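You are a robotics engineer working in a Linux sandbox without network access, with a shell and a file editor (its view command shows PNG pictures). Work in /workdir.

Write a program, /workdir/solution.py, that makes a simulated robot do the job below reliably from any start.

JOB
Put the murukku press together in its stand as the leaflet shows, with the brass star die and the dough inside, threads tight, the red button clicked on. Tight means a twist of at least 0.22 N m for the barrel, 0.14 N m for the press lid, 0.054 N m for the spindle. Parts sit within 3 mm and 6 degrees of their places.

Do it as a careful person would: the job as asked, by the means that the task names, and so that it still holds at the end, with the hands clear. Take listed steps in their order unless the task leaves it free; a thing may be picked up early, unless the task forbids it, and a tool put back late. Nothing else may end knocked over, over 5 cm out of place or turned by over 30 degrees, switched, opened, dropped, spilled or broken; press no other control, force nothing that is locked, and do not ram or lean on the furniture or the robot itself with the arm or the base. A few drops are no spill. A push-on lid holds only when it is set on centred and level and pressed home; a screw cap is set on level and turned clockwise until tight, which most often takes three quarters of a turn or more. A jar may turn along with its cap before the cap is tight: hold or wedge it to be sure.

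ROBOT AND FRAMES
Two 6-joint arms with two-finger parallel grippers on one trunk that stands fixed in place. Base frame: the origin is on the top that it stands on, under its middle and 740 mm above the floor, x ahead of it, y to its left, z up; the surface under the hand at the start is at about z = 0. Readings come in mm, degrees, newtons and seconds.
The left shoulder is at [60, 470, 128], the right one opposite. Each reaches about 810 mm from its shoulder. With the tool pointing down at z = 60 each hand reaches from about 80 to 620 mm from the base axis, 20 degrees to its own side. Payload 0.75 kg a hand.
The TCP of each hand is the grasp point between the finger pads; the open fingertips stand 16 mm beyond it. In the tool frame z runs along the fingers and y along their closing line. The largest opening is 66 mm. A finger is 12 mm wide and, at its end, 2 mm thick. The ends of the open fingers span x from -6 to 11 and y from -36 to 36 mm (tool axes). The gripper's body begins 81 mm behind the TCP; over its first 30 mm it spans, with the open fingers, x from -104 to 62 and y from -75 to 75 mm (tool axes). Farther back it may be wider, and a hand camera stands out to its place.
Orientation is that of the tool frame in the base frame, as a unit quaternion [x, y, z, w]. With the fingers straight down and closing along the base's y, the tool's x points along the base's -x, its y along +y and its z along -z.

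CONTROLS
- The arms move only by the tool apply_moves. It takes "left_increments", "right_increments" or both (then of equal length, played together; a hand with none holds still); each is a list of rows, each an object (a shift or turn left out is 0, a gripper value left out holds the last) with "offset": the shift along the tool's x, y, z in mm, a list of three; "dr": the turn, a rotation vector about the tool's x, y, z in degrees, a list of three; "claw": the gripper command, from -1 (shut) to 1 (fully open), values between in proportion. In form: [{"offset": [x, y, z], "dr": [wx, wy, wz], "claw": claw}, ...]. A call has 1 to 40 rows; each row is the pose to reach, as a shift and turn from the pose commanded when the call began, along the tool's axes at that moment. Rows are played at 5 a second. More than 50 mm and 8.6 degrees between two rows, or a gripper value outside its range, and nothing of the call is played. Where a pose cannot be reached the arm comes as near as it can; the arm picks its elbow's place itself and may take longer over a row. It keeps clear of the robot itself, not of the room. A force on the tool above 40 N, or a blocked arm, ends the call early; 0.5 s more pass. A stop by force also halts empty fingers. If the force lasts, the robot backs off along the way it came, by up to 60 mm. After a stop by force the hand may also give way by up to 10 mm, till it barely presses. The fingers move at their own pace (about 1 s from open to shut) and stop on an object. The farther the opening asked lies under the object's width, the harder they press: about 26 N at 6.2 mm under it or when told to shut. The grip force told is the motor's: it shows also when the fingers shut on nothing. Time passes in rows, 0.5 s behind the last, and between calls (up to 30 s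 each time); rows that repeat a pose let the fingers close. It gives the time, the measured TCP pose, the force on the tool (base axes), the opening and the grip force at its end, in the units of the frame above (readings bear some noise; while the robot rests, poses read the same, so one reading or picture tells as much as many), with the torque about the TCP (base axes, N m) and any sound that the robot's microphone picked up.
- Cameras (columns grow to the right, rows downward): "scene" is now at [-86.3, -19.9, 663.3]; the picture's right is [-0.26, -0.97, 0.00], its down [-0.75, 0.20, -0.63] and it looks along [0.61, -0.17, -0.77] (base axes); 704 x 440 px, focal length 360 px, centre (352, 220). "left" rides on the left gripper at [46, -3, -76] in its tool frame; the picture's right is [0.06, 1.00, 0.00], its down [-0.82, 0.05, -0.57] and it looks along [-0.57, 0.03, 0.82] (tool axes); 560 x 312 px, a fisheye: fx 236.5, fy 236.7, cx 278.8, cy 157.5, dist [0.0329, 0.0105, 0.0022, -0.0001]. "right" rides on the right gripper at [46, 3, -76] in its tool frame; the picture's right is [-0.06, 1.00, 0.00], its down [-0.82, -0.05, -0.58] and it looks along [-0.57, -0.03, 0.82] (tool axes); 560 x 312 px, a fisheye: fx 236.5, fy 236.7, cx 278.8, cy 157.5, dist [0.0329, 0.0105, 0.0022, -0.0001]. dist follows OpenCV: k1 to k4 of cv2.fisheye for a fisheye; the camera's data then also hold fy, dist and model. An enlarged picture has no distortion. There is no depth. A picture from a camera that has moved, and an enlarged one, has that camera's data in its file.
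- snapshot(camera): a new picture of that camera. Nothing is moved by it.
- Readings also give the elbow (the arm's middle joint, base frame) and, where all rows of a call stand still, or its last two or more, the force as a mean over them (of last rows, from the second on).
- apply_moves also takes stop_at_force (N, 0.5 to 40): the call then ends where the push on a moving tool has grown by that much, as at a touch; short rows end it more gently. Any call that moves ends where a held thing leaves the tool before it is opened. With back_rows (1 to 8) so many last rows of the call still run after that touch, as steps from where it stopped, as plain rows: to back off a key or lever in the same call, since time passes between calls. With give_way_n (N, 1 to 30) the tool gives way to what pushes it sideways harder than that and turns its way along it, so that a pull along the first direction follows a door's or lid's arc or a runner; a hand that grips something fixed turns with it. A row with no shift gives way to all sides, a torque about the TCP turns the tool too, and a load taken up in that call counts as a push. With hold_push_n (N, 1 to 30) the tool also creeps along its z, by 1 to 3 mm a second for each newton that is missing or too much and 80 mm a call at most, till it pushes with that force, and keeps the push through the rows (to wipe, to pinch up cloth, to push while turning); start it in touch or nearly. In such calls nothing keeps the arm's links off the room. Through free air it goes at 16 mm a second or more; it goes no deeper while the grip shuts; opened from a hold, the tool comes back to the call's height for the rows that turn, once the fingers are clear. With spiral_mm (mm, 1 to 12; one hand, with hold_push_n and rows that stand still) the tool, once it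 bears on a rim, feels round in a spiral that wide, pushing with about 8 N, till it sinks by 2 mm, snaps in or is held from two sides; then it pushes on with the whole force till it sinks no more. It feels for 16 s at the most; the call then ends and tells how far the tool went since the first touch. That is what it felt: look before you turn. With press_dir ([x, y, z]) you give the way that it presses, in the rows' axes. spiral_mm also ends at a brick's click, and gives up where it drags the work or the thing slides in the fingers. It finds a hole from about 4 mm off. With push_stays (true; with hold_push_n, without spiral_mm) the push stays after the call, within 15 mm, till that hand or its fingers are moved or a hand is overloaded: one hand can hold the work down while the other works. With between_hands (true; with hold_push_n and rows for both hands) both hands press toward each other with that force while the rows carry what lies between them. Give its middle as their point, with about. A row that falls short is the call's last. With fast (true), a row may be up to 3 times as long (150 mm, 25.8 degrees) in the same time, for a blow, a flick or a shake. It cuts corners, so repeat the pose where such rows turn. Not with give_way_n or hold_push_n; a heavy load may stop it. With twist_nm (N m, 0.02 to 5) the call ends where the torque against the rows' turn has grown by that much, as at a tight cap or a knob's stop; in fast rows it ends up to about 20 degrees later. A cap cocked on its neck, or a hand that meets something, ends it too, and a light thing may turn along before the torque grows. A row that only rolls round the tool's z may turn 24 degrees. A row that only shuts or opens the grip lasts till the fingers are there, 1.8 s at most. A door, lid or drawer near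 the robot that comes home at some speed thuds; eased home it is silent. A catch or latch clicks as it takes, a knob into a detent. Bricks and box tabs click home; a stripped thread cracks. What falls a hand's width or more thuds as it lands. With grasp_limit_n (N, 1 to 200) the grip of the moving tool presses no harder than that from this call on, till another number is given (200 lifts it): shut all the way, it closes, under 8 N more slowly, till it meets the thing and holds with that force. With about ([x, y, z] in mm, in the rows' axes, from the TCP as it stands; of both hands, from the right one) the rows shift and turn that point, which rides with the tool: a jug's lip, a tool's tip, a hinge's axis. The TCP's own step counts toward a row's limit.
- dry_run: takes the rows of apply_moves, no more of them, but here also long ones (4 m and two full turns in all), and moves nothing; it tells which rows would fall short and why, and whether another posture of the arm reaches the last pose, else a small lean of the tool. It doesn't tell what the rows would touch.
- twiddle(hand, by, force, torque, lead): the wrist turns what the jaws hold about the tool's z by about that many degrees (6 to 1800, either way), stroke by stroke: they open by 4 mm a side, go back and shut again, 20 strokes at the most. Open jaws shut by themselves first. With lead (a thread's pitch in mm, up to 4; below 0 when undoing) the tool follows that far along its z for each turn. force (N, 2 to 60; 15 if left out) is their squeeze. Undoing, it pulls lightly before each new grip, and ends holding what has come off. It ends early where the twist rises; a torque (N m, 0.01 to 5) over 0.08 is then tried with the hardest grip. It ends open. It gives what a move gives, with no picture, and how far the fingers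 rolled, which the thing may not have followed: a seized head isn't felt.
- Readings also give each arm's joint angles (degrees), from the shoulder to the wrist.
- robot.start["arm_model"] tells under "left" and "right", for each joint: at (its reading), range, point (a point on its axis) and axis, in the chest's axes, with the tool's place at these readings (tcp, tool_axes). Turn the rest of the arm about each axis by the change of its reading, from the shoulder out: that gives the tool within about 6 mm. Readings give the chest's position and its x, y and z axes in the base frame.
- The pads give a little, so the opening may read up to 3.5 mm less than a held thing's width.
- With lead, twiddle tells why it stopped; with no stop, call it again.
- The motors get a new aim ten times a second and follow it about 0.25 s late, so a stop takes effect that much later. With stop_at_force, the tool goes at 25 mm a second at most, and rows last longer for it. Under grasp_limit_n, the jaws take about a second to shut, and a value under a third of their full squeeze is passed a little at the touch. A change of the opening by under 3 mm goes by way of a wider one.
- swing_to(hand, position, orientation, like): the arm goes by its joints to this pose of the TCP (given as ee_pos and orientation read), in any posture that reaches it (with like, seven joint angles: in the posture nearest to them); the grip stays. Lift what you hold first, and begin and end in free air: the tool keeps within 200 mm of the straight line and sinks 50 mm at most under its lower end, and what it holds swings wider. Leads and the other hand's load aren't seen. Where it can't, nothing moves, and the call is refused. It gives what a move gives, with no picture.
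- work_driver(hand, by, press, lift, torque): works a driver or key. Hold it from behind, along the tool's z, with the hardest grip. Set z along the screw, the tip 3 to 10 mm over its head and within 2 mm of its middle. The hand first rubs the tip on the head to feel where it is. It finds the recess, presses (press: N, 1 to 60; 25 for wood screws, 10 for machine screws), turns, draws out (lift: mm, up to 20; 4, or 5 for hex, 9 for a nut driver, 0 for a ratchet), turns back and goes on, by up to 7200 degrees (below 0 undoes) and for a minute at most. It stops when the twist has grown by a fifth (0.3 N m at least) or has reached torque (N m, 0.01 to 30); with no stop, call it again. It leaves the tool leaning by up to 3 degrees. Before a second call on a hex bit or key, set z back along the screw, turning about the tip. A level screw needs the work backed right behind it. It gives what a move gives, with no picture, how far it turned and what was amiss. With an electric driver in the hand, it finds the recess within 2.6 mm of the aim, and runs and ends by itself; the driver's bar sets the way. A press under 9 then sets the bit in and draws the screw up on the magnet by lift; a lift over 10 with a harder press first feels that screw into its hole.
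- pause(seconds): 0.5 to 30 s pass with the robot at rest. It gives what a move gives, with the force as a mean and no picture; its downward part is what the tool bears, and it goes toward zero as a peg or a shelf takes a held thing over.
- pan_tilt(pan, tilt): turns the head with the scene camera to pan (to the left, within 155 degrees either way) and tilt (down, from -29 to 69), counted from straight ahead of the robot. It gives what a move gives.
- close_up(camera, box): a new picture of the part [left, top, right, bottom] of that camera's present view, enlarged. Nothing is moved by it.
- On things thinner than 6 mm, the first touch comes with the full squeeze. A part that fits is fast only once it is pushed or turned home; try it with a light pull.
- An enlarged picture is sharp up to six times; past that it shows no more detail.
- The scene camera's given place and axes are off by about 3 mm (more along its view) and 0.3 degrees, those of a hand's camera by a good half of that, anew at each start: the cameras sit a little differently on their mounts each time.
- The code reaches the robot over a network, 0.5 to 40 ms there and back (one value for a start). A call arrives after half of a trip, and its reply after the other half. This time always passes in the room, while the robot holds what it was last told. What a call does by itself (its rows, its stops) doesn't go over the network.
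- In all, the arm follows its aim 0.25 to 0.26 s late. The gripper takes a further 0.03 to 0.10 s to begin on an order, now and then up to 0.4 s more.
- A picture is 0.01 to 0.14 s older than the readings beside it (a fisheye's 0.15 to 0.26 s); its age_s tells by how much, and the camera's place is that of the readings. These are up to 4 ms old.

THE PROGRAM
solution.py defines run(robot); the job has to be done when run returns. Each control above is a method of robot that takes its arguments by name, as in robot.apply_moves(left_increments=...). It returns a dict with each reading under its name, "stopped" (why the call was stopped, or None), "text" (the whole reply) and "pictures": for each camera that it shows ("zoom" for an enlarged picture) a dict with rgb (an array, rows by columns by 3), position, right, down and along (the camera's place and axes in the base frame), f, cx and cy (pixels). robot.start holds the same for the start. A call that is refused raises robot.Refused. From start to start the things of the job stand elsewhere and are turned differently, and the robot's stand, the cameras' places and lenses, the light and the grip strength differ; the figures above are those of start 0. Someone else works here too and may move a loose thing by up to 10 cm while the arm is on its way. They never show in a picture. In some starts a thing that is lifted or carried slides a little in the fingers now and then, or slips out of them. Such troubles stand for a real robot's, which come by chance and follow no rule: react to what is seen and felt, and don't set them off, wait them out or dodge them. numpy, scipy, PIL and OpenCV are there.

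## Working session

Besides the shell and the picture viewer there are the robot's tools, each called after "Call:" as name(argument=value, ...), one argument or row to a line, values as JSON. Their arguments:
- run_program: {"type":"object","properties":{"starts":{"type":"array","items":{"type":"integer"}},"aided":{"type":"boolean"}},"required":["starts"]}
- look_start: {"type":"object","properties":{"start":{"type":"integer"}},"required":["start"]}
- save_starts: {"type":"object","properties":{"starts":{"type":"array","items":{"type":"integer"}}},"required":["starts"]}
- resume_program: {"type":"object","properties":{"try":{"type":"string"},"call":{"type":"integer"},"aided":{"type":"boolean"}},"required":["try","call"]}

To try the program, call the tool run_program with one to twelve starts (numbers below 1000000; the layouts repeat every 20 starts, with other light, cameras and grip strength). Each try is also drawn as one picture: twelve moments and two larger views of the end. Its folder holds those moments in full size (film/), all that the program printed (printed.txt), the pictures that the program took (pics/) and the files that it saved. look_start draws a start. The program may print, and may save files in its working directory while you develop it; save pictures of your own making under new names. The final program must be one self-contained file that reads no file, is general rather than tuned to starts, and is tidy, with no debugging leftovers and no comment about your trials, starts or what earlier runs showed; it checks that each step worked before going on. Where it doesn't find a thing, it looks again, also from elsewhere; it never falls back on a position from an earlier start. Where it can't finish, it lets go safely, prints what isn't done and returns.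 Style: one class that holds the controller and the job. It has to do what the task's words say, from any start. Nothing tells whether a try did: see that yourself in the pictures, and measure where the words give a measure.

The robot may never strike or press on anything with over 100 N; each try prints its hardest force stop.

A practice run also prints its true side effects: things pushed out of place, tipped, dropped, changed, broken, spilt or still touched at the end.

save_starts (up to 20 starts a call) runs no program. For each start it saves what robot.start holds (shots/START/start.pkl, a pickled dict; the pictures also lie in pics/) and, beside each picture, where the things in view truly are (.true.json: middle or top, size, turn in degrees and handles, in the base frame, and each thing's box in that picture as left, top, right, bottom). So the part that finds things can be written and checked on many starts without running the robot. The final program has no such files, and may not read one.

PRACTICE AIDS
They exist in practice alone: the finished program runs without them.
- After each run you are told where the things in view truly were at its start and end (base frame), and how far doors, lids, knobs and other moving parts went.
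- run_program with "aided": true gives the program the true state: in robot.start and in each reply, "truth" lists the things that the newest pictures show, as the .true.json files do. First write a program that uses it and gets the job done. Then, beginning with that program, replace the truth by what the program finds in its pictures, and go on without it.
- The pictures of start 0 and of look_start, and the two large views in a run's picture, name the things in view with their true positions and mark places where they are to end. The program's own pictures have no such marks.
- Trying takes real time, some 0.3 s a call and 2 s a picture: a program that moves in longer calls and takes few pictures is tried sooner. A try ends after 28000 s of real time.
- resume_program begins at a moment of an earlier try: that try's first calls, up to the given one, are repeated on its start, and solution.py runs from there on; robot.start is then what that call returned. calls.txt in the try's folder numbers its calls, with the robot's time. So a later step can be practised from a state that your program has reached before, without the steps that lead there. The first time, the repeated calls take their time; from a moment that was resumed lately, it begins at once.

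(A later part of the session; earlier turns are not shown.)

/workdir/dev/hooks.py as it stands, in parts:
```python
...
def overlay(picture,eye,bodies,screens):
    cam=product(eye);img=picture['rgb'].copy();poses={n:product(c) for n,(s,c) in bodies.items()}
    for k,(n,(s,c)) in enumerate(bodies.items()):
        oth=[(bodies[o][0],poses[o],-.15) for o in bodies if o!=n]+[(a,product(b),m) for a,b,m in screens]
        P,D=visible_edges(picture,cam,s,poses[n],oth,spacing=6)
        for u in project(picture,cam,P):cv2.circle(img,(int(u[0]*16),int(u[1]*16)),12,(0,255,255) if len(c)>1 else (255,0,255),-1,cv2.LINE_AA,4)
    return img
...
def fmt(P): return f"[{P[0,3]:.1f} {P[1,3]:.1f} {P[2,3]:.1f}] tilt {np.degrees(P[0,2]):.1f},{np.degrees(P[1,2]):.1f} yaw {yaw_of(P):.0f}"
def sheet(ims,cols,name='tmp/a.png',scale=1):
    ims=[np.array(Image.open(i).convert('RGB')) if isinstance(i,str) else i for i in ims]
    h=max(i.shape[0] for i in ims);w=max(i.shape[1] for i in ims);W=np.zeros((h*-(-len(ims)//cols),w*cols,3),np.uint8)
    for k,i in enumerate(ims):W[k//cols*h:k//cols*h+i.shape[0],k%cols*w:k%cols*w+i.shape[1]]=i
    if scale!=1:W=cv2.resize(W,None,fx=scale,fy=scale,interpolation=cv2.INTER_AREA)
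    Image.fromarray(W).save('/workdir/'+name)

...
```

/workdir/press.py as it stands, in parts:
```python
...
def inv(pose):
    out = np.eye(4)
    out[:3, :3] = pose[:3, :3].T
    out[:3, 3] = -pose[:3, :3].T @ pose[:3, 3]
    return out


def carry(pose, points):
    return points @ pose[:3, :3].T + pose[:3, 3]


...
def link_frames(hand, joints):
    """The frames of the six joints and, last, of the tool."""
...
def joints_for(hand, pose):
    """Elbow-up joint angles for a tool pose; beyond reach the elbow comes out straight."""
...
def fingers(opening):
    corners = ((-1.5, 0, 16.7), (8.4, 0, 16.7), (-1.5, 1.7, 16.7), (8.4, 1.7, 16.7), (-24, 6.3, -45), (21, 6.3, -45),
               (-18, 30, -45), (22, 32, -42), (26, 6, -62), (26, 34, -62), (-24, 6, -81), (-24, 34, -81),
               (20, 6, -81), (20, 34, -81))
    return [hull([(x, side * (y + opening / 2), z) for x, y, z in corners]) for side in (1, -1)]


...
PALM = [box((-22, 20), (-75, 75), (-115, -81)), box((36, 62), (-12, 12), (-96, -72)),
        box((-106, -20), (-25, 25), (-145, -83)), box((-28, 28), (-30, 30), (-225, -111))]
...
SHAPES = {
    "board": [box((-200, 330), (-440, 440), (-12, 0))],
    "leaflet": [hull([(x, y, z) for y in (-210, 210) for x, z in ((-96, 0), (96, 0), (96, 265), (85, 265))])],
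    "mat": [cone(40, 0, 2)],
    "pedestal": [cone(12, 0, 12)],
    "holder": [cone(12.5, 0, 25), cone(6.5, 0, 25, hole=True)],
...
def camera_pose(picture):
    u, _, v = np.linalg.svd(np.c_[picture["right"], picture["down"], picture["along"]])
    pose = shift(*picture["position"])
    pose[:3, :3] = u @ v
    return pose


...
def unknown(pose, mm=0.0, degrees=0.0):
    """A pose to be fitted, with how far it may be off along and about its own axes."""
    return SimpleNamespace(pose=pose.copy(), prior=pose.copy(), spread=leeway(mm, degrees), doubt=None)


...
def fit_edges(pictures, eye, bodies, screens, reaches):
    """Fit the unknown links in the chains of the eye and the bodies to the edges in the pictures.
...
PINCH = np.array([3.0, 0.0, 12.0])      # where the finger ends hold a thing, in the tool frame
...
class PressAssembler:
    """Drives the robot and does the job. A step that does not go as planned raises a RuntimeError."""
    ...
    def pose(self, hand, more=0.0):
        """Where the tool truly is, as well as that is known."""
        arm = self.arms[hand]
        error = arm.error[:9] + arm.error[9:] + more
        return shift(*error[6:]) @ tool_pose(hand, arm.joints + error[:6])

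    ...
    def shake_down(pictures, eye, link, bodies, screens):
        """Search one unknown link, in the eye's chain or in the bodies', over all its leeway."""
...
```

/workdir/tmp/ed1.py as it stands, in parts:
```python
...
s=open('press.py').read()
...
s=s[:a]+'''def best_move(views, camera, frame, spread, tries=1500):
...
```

View /workdir/tmp/a.png

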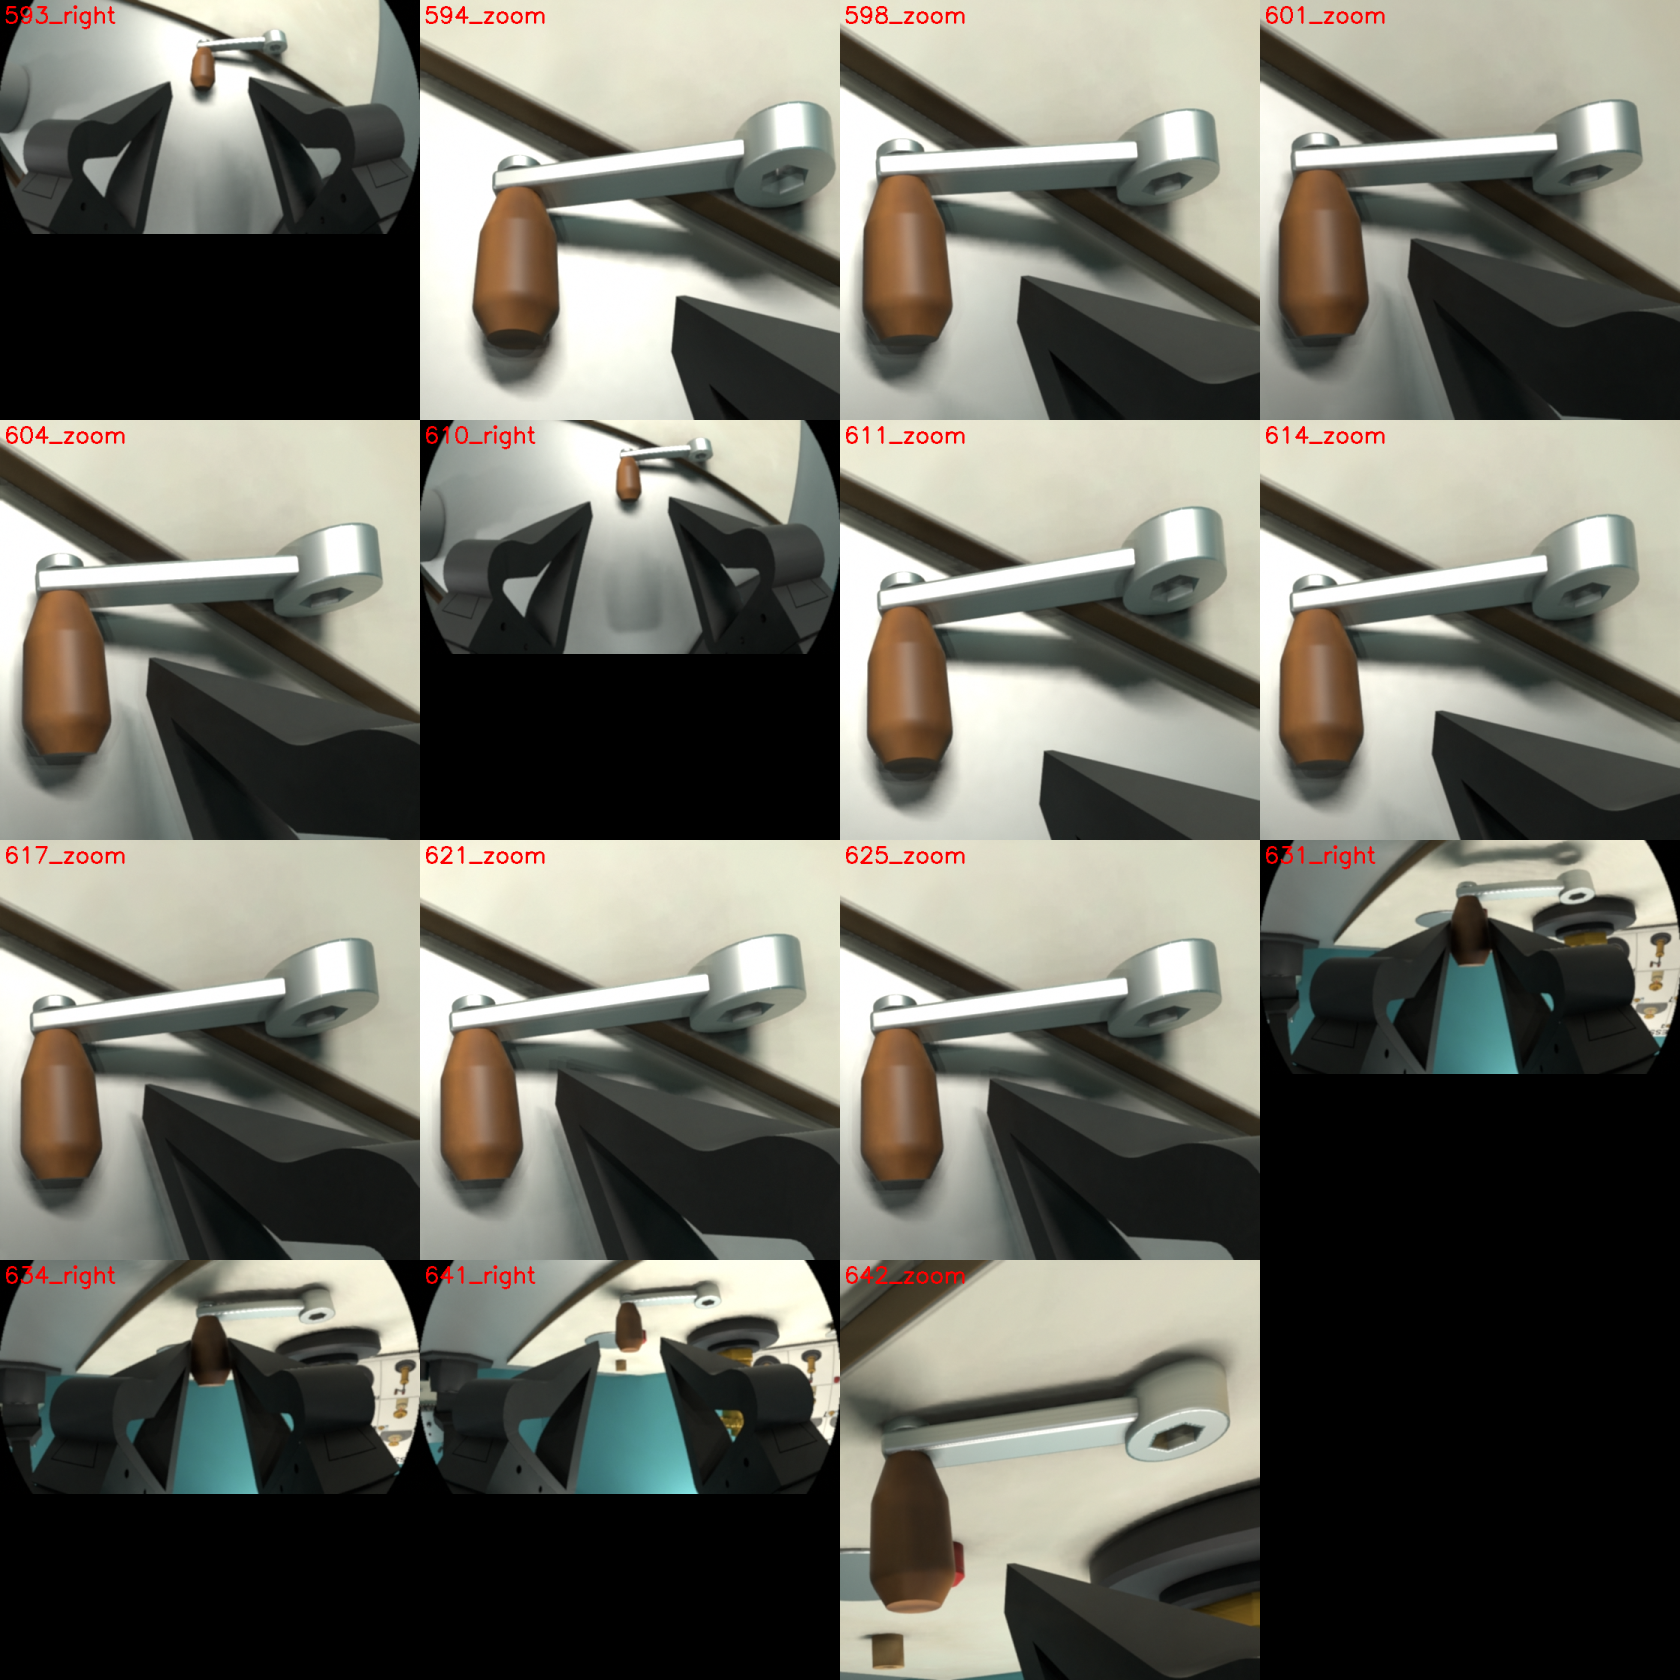

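```bash
cd /workdir; cat > tmp/low2.py <<'E'
import sys,pickle,json; sys.path.insert(0,'/workdir/dev')
from hooks import *
def load(f):
    p=json.load(open(f+'.json'));p['rgb']=np.array(Image.open(f+'.png').convert('RGB'));return p
pics,cam,poses,screens=pickle.load(open('runs/025_start60/v112.pkl','rb'))
tool=[s for s in screens if len(s[0])==2][0][1];mount=inv(tool)@cam
C=poses['crank'];print(fmt(C),fmt(poses['board']))
ims=[]
for n in (594,598,601,604,611,617,625):
    p=load(f'runs/026_start100/pics/{n}_zoom');eye=unknown(camera_pose(p),10,3)
    bodies={'crank':(SHAPES['crank'],[C]),'board':(SHAPES['board'],[unknown(poses['board'],2,0.1)])}
    PressAssembler.shake_down([p],[eye],eye,bodies,[]);met=fit_edges([p],[eye],bodies,[],(4,3,2,2,1.5,1,1))
    T=eye.pose@inv(mount);ims.append(overlay(p,[eye],bodies,[]))
    print(n,met,'tool',T[:3,3],'x',T[:3,0].round(2).tolist(),'y',T[:3,1].round(2).tolist(),'z',T[:3,2].round(2).tolist(),joints_for('right',T), 'site',carry(inv(T)@C,np.array([64,0,29.]))-PINCH)
    fore=link_frames('right',joints_for('right',T))[3]
    print('   ',*[f'{k} {(lambda c:c[c[:,2].argmin()])(carry(F,s.corners))}' for k,(s,F) in dict(f1=(fingers(45)[0],T),f2=(fingers(45)[1],T),rail=(PALM[0],T),motor=(PALM[2],T)).items()])
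sheet(ims,4,scale=.7)
E
python3 tmp/low2.py
```

```text
[215.0 -279.9 23.0] tilt -50.3,-27.2 yaw 132 [400.4 29.8 12.0] tilt 0.0,0.0 yaw 0
594 {'crank': (np.float64(0.7974137931034483), 696), 'board': (np.float64(0.9803921568627451), 102)} tool [ 123.2 -266.5   69.3] x [0.63, 0.41, 0.66] y [0.54, -0.84, 0.01] z [0.56, 0.36, -0.75] [109.9 -26.2 159.1 -55.1  51.8 -65.8] site [-8.3 -3.6 61.7]
    f1 [ 143.8 -280.1   55.9] f2 [ 118.4 -240.9   55.6] rail [  23.5 -241.6  115.1] motor [  -3.1 -318.8   61.4]
598 {'crank': (np.float64(0.746177370030581), 654), 'board': (np.float64(0.9345794392523364), 107)} tool [ 131.4 -244.    42.4] x [0.65, 0.52, 0.55] y [0.49, -0.84, 0.23] z [0.58, 0.12, -0.8] [102.6  -8.4 148.6 -48.8  52.4 -76.2] site [-0.2  2.2 30.3]
    f1 [ 151.1 -261.8   33.3] f2 [ 128.4 -222.4   22.7] rail [  33.3 -201.9   78.3] motor [   1.8 -288.2   45. ]
601 {'crank': (np.float64(0.7837837837837838), 629), 'board': (np.float64(0.9375), 96)} tool [ 144.9 -241.2   19.8] x [0.66, 0.52, 0.55] y [0.48, -0.85, 0.23] z [0.58, 0.11, -0.81] [ 98.6  -3.1 149.5 -54.1  46.9 -72. ] site [2.1 3.  3.9]
    f1 [ 164.4 -259.2   10.7] f2 [ 142.1 -219.6   -0.1] rail [  47.5 -197.8   55.8] motor [  14.9 -284.    23.1]
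604 {'crank': (np.float64(0.7483974358974359), 624), 'board': (np.float64(0.8888888888888888), 99)} tool [ 144.8 -240.9   20.3] x [0.66, 0.52, 0.54] y [0.49, -0.85, 0.22] z [0.58, 0.12, -0.81] [ 98.3  -3.6 149.8 -54.3  46.3 -72.4] site [1.7 3.4 4.3]
    f1 [ 164.3 -258.7   11. ] f2 [ 141.6 -219.2    0.7] rail [  47.2 -198.6   57.3] motor [  15.1 -284.8   24.3]
611 {'crank': (np.float64(0.7411242603550295), 676), 'board': (np.float64(0.9494949494949495), 99)} tool [ 120.1 -257.9   70.2] x [0.72, 0.42, 0.55] y [0.49, -0.87, 0.02] z [0.49, 0.25, -0.84] [103.1 -23.8 152.9 -43.5  50.8 -78.5] site [ 0.   1.4 61.6]
    f1 [ 138.2 -273.9   56. ] f2 [ 115.3 -233.3   54.9] rail [  27.8 -222.3  124. ] motor [  -9.2 -301.8   80.7]
617 {'crank': (np.float64(0.7595993322203672), 599), 'board': (np.float64(0.95), 80)} tool [ 148.  -242.6   19. ] x [0.7, 0.44, 0.56] y [0.48, -0.87, 0.07] z [0.52, 0.22, -0.83] [ 94.9  -7.9 154.2 -59.7  38.5 -65.5] site [1.3 1.8 1.5]
    f1 [ 166.5 -259.3    6. ] f2 [ 143.9 -218.5    2.6] rail [  54.1 -204.6   68.1] motor [  18.1 -285.3   26.3]
625 {'crank': (np.float64(0.7796052631578947), 608), 'board': (np.float64(0.975), 80)} tool [ 149.8 -242.6   18. ] x [0.7, 0.44, 0.57] y [0.48, -0.87, 0.09] z [0.53, 0.21, -0.82] [ 95.1  -7.1 154.  -60.5  39.1 -64.8] site [ 0.5  0.9 -0.3]
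    f1 [ 168.5 -259.3    5.4] f2 [ 146.1 -218.6    1.3] rail [  55.4 -203.8   65.4] motor [  19.7 -284.9   23.8]
```

```bash
cd /workdir; for d in runs/02[2345]*; do grep -H "TROUBLE" $d/log.txt | sed -e 's/runs.//; s/.log.txt//; s/TROUBLE RuntimeError//; s/fit:[0-9]*//' | cut -c1-190 | head -6; done
```

```text
022_start0:c502 t838 v129 TROUBLE Trouble('the right arm was stopped in row 4 (right hand): the force on the tool passed its limit at 42 N (the readings are from after the stop); the command
022_start0:c700 t1079 v177 TROUBLE Trouble('the crank does not sit right') ['', 'check:1532']
022_start0:c721 t1124 v181 TROUBLE Trouble('the crank is not where it was') ['', 'put_in:1380', 'take:1288']
022_start0:c748 t1171 v189 TROUBLE Trouble('the crank is not in sight') ['', 'search:876']
022_start0:c775 t1218 v197 TROUBLE Trouble('the crank is not in sight') ['', 'search:876']
022_start0:c802 t1264 v205 TROUBLE Trouble('the crank is not in sight') ['', 'search:876']
022_start1:c429 t720 v114 TROUBLE Trouble('the crank is not where it was') ['', 'put_in:1380', 'take:1293', 'look:1030']
022_start1:c447 t744 v118 TROUBLE Trouble('the crank is not where it was') ['', 'put_in:1380', 'take:1293', 'look:1030']
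022_start1:c465 t767 v122 TROUBLE Trouble('the crank is not where it was') ['', 'put_in:1380', 'take:1293', 'look:1030']
022_start1:c483 t790 v126 TROUBLE Trouble('the crank is not where it was') ['', 'put_in:1380', 'take:1293', 'look:1030']
022_start1:c501 t813 v130 TROUBLE Trouble('the crank is not where it was') ['', 'put_in:1380', 'take:1293', 'look:1030']
022_start1:c519 t837 v134 TROUBLE Trouble('the crank is not where it was') ['', 'put_in:1380', 'take:1293', 'look:1030']
022_start11:c125 t166 v36 TROUBLE Trouble('the barrel does not sit right') ['', 'check:1532']
022_start11:c156 t209 v45 TROUBLE Trouble('the barrel does not sit right') ['', 'check:1532']
022_start11:c193 t255 v56 TROUBLE Trouble('the barrel does not sit right') ['', 'check:1532']
022_start11:c242 t318 v72 TROUBLE Trouble('the barrel does not sit right') ['', 'check:1532']
022_start11:c273 t363 v81 TROUBLE Trouble('the barrel does not sit right') ['', 'check:1532']
022_start11:c331 t432 v98 TROUBLE Trouble('the barrel does not sit right') ['', 'check:1532']
022_start14:c262 t424 v70 TROUBLE Trouble('the lid is not where it was') ['', 'screw:1468', 'look:1030']
022_start14:c283 t461 v74 TROUBLE Trouble('the lid is not where it was') ['', 'screw:1470', 'look:1030']
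022_start14:c412 t670 v103 TROUBLE Trouble('the spindle does not sit right') ['', 'check:1532']
022_start14:c466 t721 v116 TROUBLE Trouble('the right arm was stopped in row 3 (right hand): the force on the tool passed its limit at 40 N (the readings are from after the stop); the comman
022_start16:c474 t792 v129 TROUBLE Trouble('the right arm was stopped in row 9 (right hand): the force on the tool passed its limit at 42 N (the readings are from after the stop); the comman
022_start16:c509 t846 v138 TROUBLE Trouble('the crank is not where it was') ['', 'put_in:1380', 'take:1293', 'look:1030']
022_start16:c636 t1001 v172 TROUBLE Trouble('the crank does not sit right') ['', 'check:1532']
022_start16:c666 t1045 v180 TROUBLE Trouble('the left arm was stopped in row 10 (left hand): the held thing left the tool; the commanded pose is now the measured one') ['', 'put_in:1383', 's
022_start18:c528 t870 v153 TROUBLE Trouble('the crank does not go into the spindle') ['', 'put_in:1391', 'feed:1339']
022_start18:c716 t1076 v203 TROUBLE Trouble('the crank does not go onto the hexagon') ['', 'put_in:1395', 'seat_crank:1442']
022_start18:c861 t1235 v248 TROUBLE Trouble('the crank does not go into the spindle') ['', 'put_in:1391', 'feed:1339']
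022_start18:c879 t1273 v252 TROUBLE Trouble('the crank is not where it was') ['', 'put_in:1380', 'take:1288']
022_start18:c885 t1296 v253 TROUBLE Trouble('the crank is not where it was') ['', 'put_in:1380', 'take:1288']
022_start2:c274 t464 v78 TROUBLE Trouble('the lid is not where it was') ['', 'screw:1475', 'look:1030']
022_start2:c297 t502 v83 TROUBLE Trouble('the lid is not where it was') ['', 'screw:1475', 'look:1030']
022_start4:c32 t46 v10 TROUBLE Trouble('the left arm was stopped in row 3 (left hand): the held thing left the tool; the commanded pose is now the measured one') ['', 'put_in:1387', 'bring:1
022_start4:c229 t342 v63 TROUBLE Trouble('the left arm was stopped in row 1 (left hand): the held thing left the tool; the commanded pose is now the measured one') ['', 'put_in:1380', 'take:
022_start4:c249 t366 v70 TROUBLE Trouble('the left arm was stopped in row 2 (left hand): the held thing left the tool; the commanded pose is now the measured one') ['', 'put_in:1387', 'bring
022_start8:c420 t653 v109 TROUBLE Trouble("the spindle's thread has not caught") ['', 'put_in:1393', 'start_thread:1426']
022_start8:c469 t715 v123 TROUBLE Trouble('the spindle is not where it was') ['', 'put_in:1380', 'take:1293', 'look:1030']
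022_start8:c531 t787 v142 TROUBLE Trouble("the spindle's thread has not caught") ['', 'put_in:1393', 'start_thread:1426']
023_start20:c204 t215 v44 TROUBLE Trouble('the cup does not go into the stand') ['', 'put_in:1434', 'feed:1371']
023_start20:c410 t424 v86 TROUBLE Trouble('the cup does not go into the stand') ['', 'put_in:1434', 'feed:1371']
023_start20:c604 t630 v129 TROUBLE Trouble('the cup does not go into the stand') ['', 'put_in:1434', 'feed:1371']
023_start20:c793 t819 v169 TROUBLE Trouble('the cup does not go into the stand') ['', 'put_in:1434', 'feed:1371']
023_start20:c996 t1027 v211 TROUBLE Trouble('the cup does not go into the stand') ['', 'put_in:1434', 'feed:1371']
023_start20:c1192 t1229 v253 TROUBLE Trouble('the cup does not go into the stand') ['', 'put_in:1434', 'feed:1371']
023_start21:c29 t44 v6 TROUBLE Trouble('the cup is not where it was') ['', 'put_in:1423', 'take:1325', 'look:1047']
023_start25:c468 t665 v92 TROUBLE Trouble('the spindle has shifted in the fingers') ['', 'put_in:1434', 'feed:1364', 'aim:1355', 'held_miss:1345', 'look:1051']
023_start25:c503 t756 v100 TROUBLE Trouble('the spindle is not in sight') ['', 'search:892']
023_start25:c539 t845 v108 TROUBLE Trouble('the spindle is not in sight') ['', 'search:892']
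023_start25:c574 t935 v116 TROUBLE Trouble('the spindle is not in sight') ['', 'search:892']
023_start25:c609 t1030 v124 TROUBLE Trouble('the spindle is not in sight') ['', 'search:892']
023_start25:c644 t1127 v132 TROUBLE Trouble('the spindle is not in sight') ['', 'search:892']
023_start31:c534 t748 v95 TROUBLE Trouble('the spindle does not sit right') ['', 'check:1591']
023_start31:c571 t834 v102 TROUBLE Trouble('the spindle is not where it was') ['', 'put_in:1423', 'take:1320']
023_start31:c606 t934 v109 TROUBLE Trouble('the spindle is not where it was') ['', 'put_in:1423', 'take:1320']
023_start31:c642 t1029 v117 TROUBLE Trouble('the spindle is not in sight') ['', 'search:892']
023_start31:c677 t1122 v125 TROUBLE Trouble('the spindle is not in sight') ['', 'search:892']
023_start31:c705 t1183 v130 TROUBLE Trouble('the spindle is not where it was') ['', 'put_in:1423', 'take:1320']
023_start34:c105 t145 v22 TROUBLE Trouble('the left arm was stopped in row 2 (left hand): the held thing left the tool; the commanded pose is now the measured one') ['', 'put_in:1430', 'brin
024_start26:c106 t138 v20 ('the barrel is not where it was') ['', 'put_in:1442', 'take:1339']
024_start29:c78 t103 v18 ('the star die has slipped') ['', 'put_in:1442', 'take:1354', 'move:725', 'play:751']
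024_start29:c240 t332 v48 ('the dough is not where it was') ['', 'put_in:1442', 'take:1339']
024_start29:c316 t434 v64 ('the left arm was stopped in row 1 (left hand): the held thing left the tool; the commanded pose is now the measured one') ['', 'put_in:1442', 'take:1343', 'move:7
024_start29:c372 t505 v76 ('the lid has slipped') ['', 'put_in:1449', 'bring:1359', 'travel:1217', 'move:725', 'play:751']
024_start29:c499 t703 v97 ('the spindle has slipped') ['', 'put_in:1449', 'bring:1359', 'travel:1217', 'move:725', 'play:751']
024_start30:c99 t130 v20 ('the barrel is not where it was') ['', 'put_in:1442', 'take:1339']
024_start30:c227 t320 v42 ('the dough has slipped') ['', 'put_in:1449', 'bring:1359', 'travel:1217', 'move:725', 'play:751']
024_start30:c298 t418 v58 ('the piston has slipped') ['', 'put_in:1442', 'take:1354', 'move:725', 'play:751']
024_start30:c477 t692 v92 ('the spindle has slipped') ['', 'put_in:1442', 'take:1354', 'move:725', 'play:751']
024_start30:c511 t779 v98 ('the spindle is not where it was') ['', 'put_in:1442', 'take:1339']
024_start30:c537 t840 v102 ('the spindle is not where it was') ['', 'put_in:1442', 'take:1339']
024_start35:c122 t159 v24 ('the barrel has slipped') ['', 'put_in:1449', 'bring:1359', 'travel:1217', 'move:725', 'play:751']
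024_start35:c356 t476 v67 ('the lid has slipped') ['', 'put_in:1449', 'bring:1359', 'travel:1217', 'move:725', 'play:751']
024_start40:c288 t418 v56 ('the piston is not where it was') ['', 'put_in:1442', 'take:1344', 'look:1067']
024_start40:c300 t433 v57 ('there is no way to grip the piston') ['', 'put_in:1441', 'plan_bringing:1307']
024_start40:c300 t433 v57 ('there is no way to grip the piston') ['', 'put_in:1441', 'plan_bringing:1307']
024_start40:c300 t433 v57 ('there is no way to grip the piston') ['', 'put_in:1441', 'plan_bringing:1307']
024_start40:c300 t433 v57 ('there is no way to grip the piston') ['', 'put_in:1441', 'plan_bringing:1307']
024_start40:c300 t433 v57 ('there is no way to grip the piston') ['', 'put_in:1441', 'plan_bringing:1307']
024_start45:c40 t62 v9 ('the cup has slipped') ['', 'put_in:1449', 'bring:1359', 'travel:1217', 'move:725', 'play:751']
025_start38:c34 t55 v7 ('the cup has slipped') ['', 'put_in:1461', 'bring:1370', 'travel:1225', 'move:730', 'play:756']
025_start38:c385 t576 v77 ('the lid has slipped') ['', 'put_in:1461', 'bring:1370', 'travel:1225', 'move:730', 'play:756']
025_start38:c732 t1208 v142 ('the left arm was stopped in row 2 (left hand): the force on the tool passed its limit at 52 N (the readings are from after the stop); the commanded pose is now 
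025_start42:c229 t346 v44 ('the dough has slipped') ['', 'put_in:1454', 'take:1365', 'move:730', 'play:756']
025_start42:c532 t814 v97 ('the spindle has slipped') ['', 'put_in:1461', 'bring:1370', 'travel:1225', 'move:730', 'play:756']
025_start44:c415 t651 v78 ('the spindle has slipped') ['', 'put_in:1454', 'take:1365', 'move:730', 'play:756']
025_start46:c82 t121 v16 ('the star die has slipped') ['', 'put_in:1461', 'bring:1370', 'travel:1225', 'move:730', 'play:756']
025_start46:c295 t462 v54 ('the piston has slipped') ['', 'put_in:1461', 'bring:1370', 'travel:1225', 'move:730', 'play:756']
025_start48:c43 t64 v9 ('the cup has slipped') ['', 'put_in:1461', 'bring:1370', 'travel:1225', 'move:730', 'play:756']
025_start48:c682 t1136 v128 ('the crank has slipped') ['', 'put_in:1457', 'set_aside:1428', 'bring:1370', 'travel:1225', 'move:730', 'play:756']
025_start49:c322 t485 v66 ('the lid has slipped') ['', 'put_in:1461', 'bring:1370', 'travel:1225', 'move:730', 'play:756']
025_start49:c684 t1131 v132 ('the button has slipped') ['', 'put_in:1461', 'bring:1370', 'travel:1225', 'move:730', 'play:756']
025_start52:c226 t335 v43 ('the dough has slipped') ['', 'put_in:1461', 'bring:1370', 'travel:1225', 'move:730', 'play:756']
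025_start52:c497 t747 v95 ('the spindle has slipped') ['', 'put_in:1461', 'bring:1370', 'travel:1225', 'move:730', 'play:756']
025_start53:c113 t154 v23 ('the barrel is not where it was') ['', 'put_in:1454', 'take:1351', 'look:1075']
025_start53:c295 t439 v55 ('the piston has slipped') ['', 'put_in:1454', 'take:1365', 'move:730', 'play:756']
025_start53:c474 t746 v88 ('the spindle has slipped') ['', 'put_in:1454', 'take:1365', 'move:730', 'play:756']
025_start54:c80 t112 v16 ('the star die has slipped') ['', 'put_in:1454', 'take:1365', 'move:730', 'play:756']
025_start54:c143 t198 v27 ('the barrel is not where it was') ['', 'put_in:1454', 'take:1349']
025_start60:c584 t1029 v109 ('the right arm was stopped in row 4 (right hand): the force on the tool passed its limit at 46 N (the readings are from after the stop); the commanded pose is no
025_start80:c263 t396 v44 ('the dough is not where it was') ['', 'put_in:1454', 'take:1349']
025_start80:c346 t522 v62 ('the piston is not where it was') ['', 'put_in:1454', 'take:1354', 'look:1075']
025_start80:c371 t566 v66 ('the piston is not where it was') ['', 'put_in:1454', 'take:1354', 'look:1075']
025_start80:c668 t1168 v119 ('the right arm was stopped in row 1 (right hand): the force on the tool passed its limit at 40 N (the readings are from after the stop); the commanded pose is no
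```

```bash
cd /workdir && cmp solution.py press.py && cmp press.py dev/press_v7.py && wc -l press.py && ls
```

```text
1713 press.py
__pycache__
dev
pics
press.py
runs
shots
solution.py
start0
tmp
```

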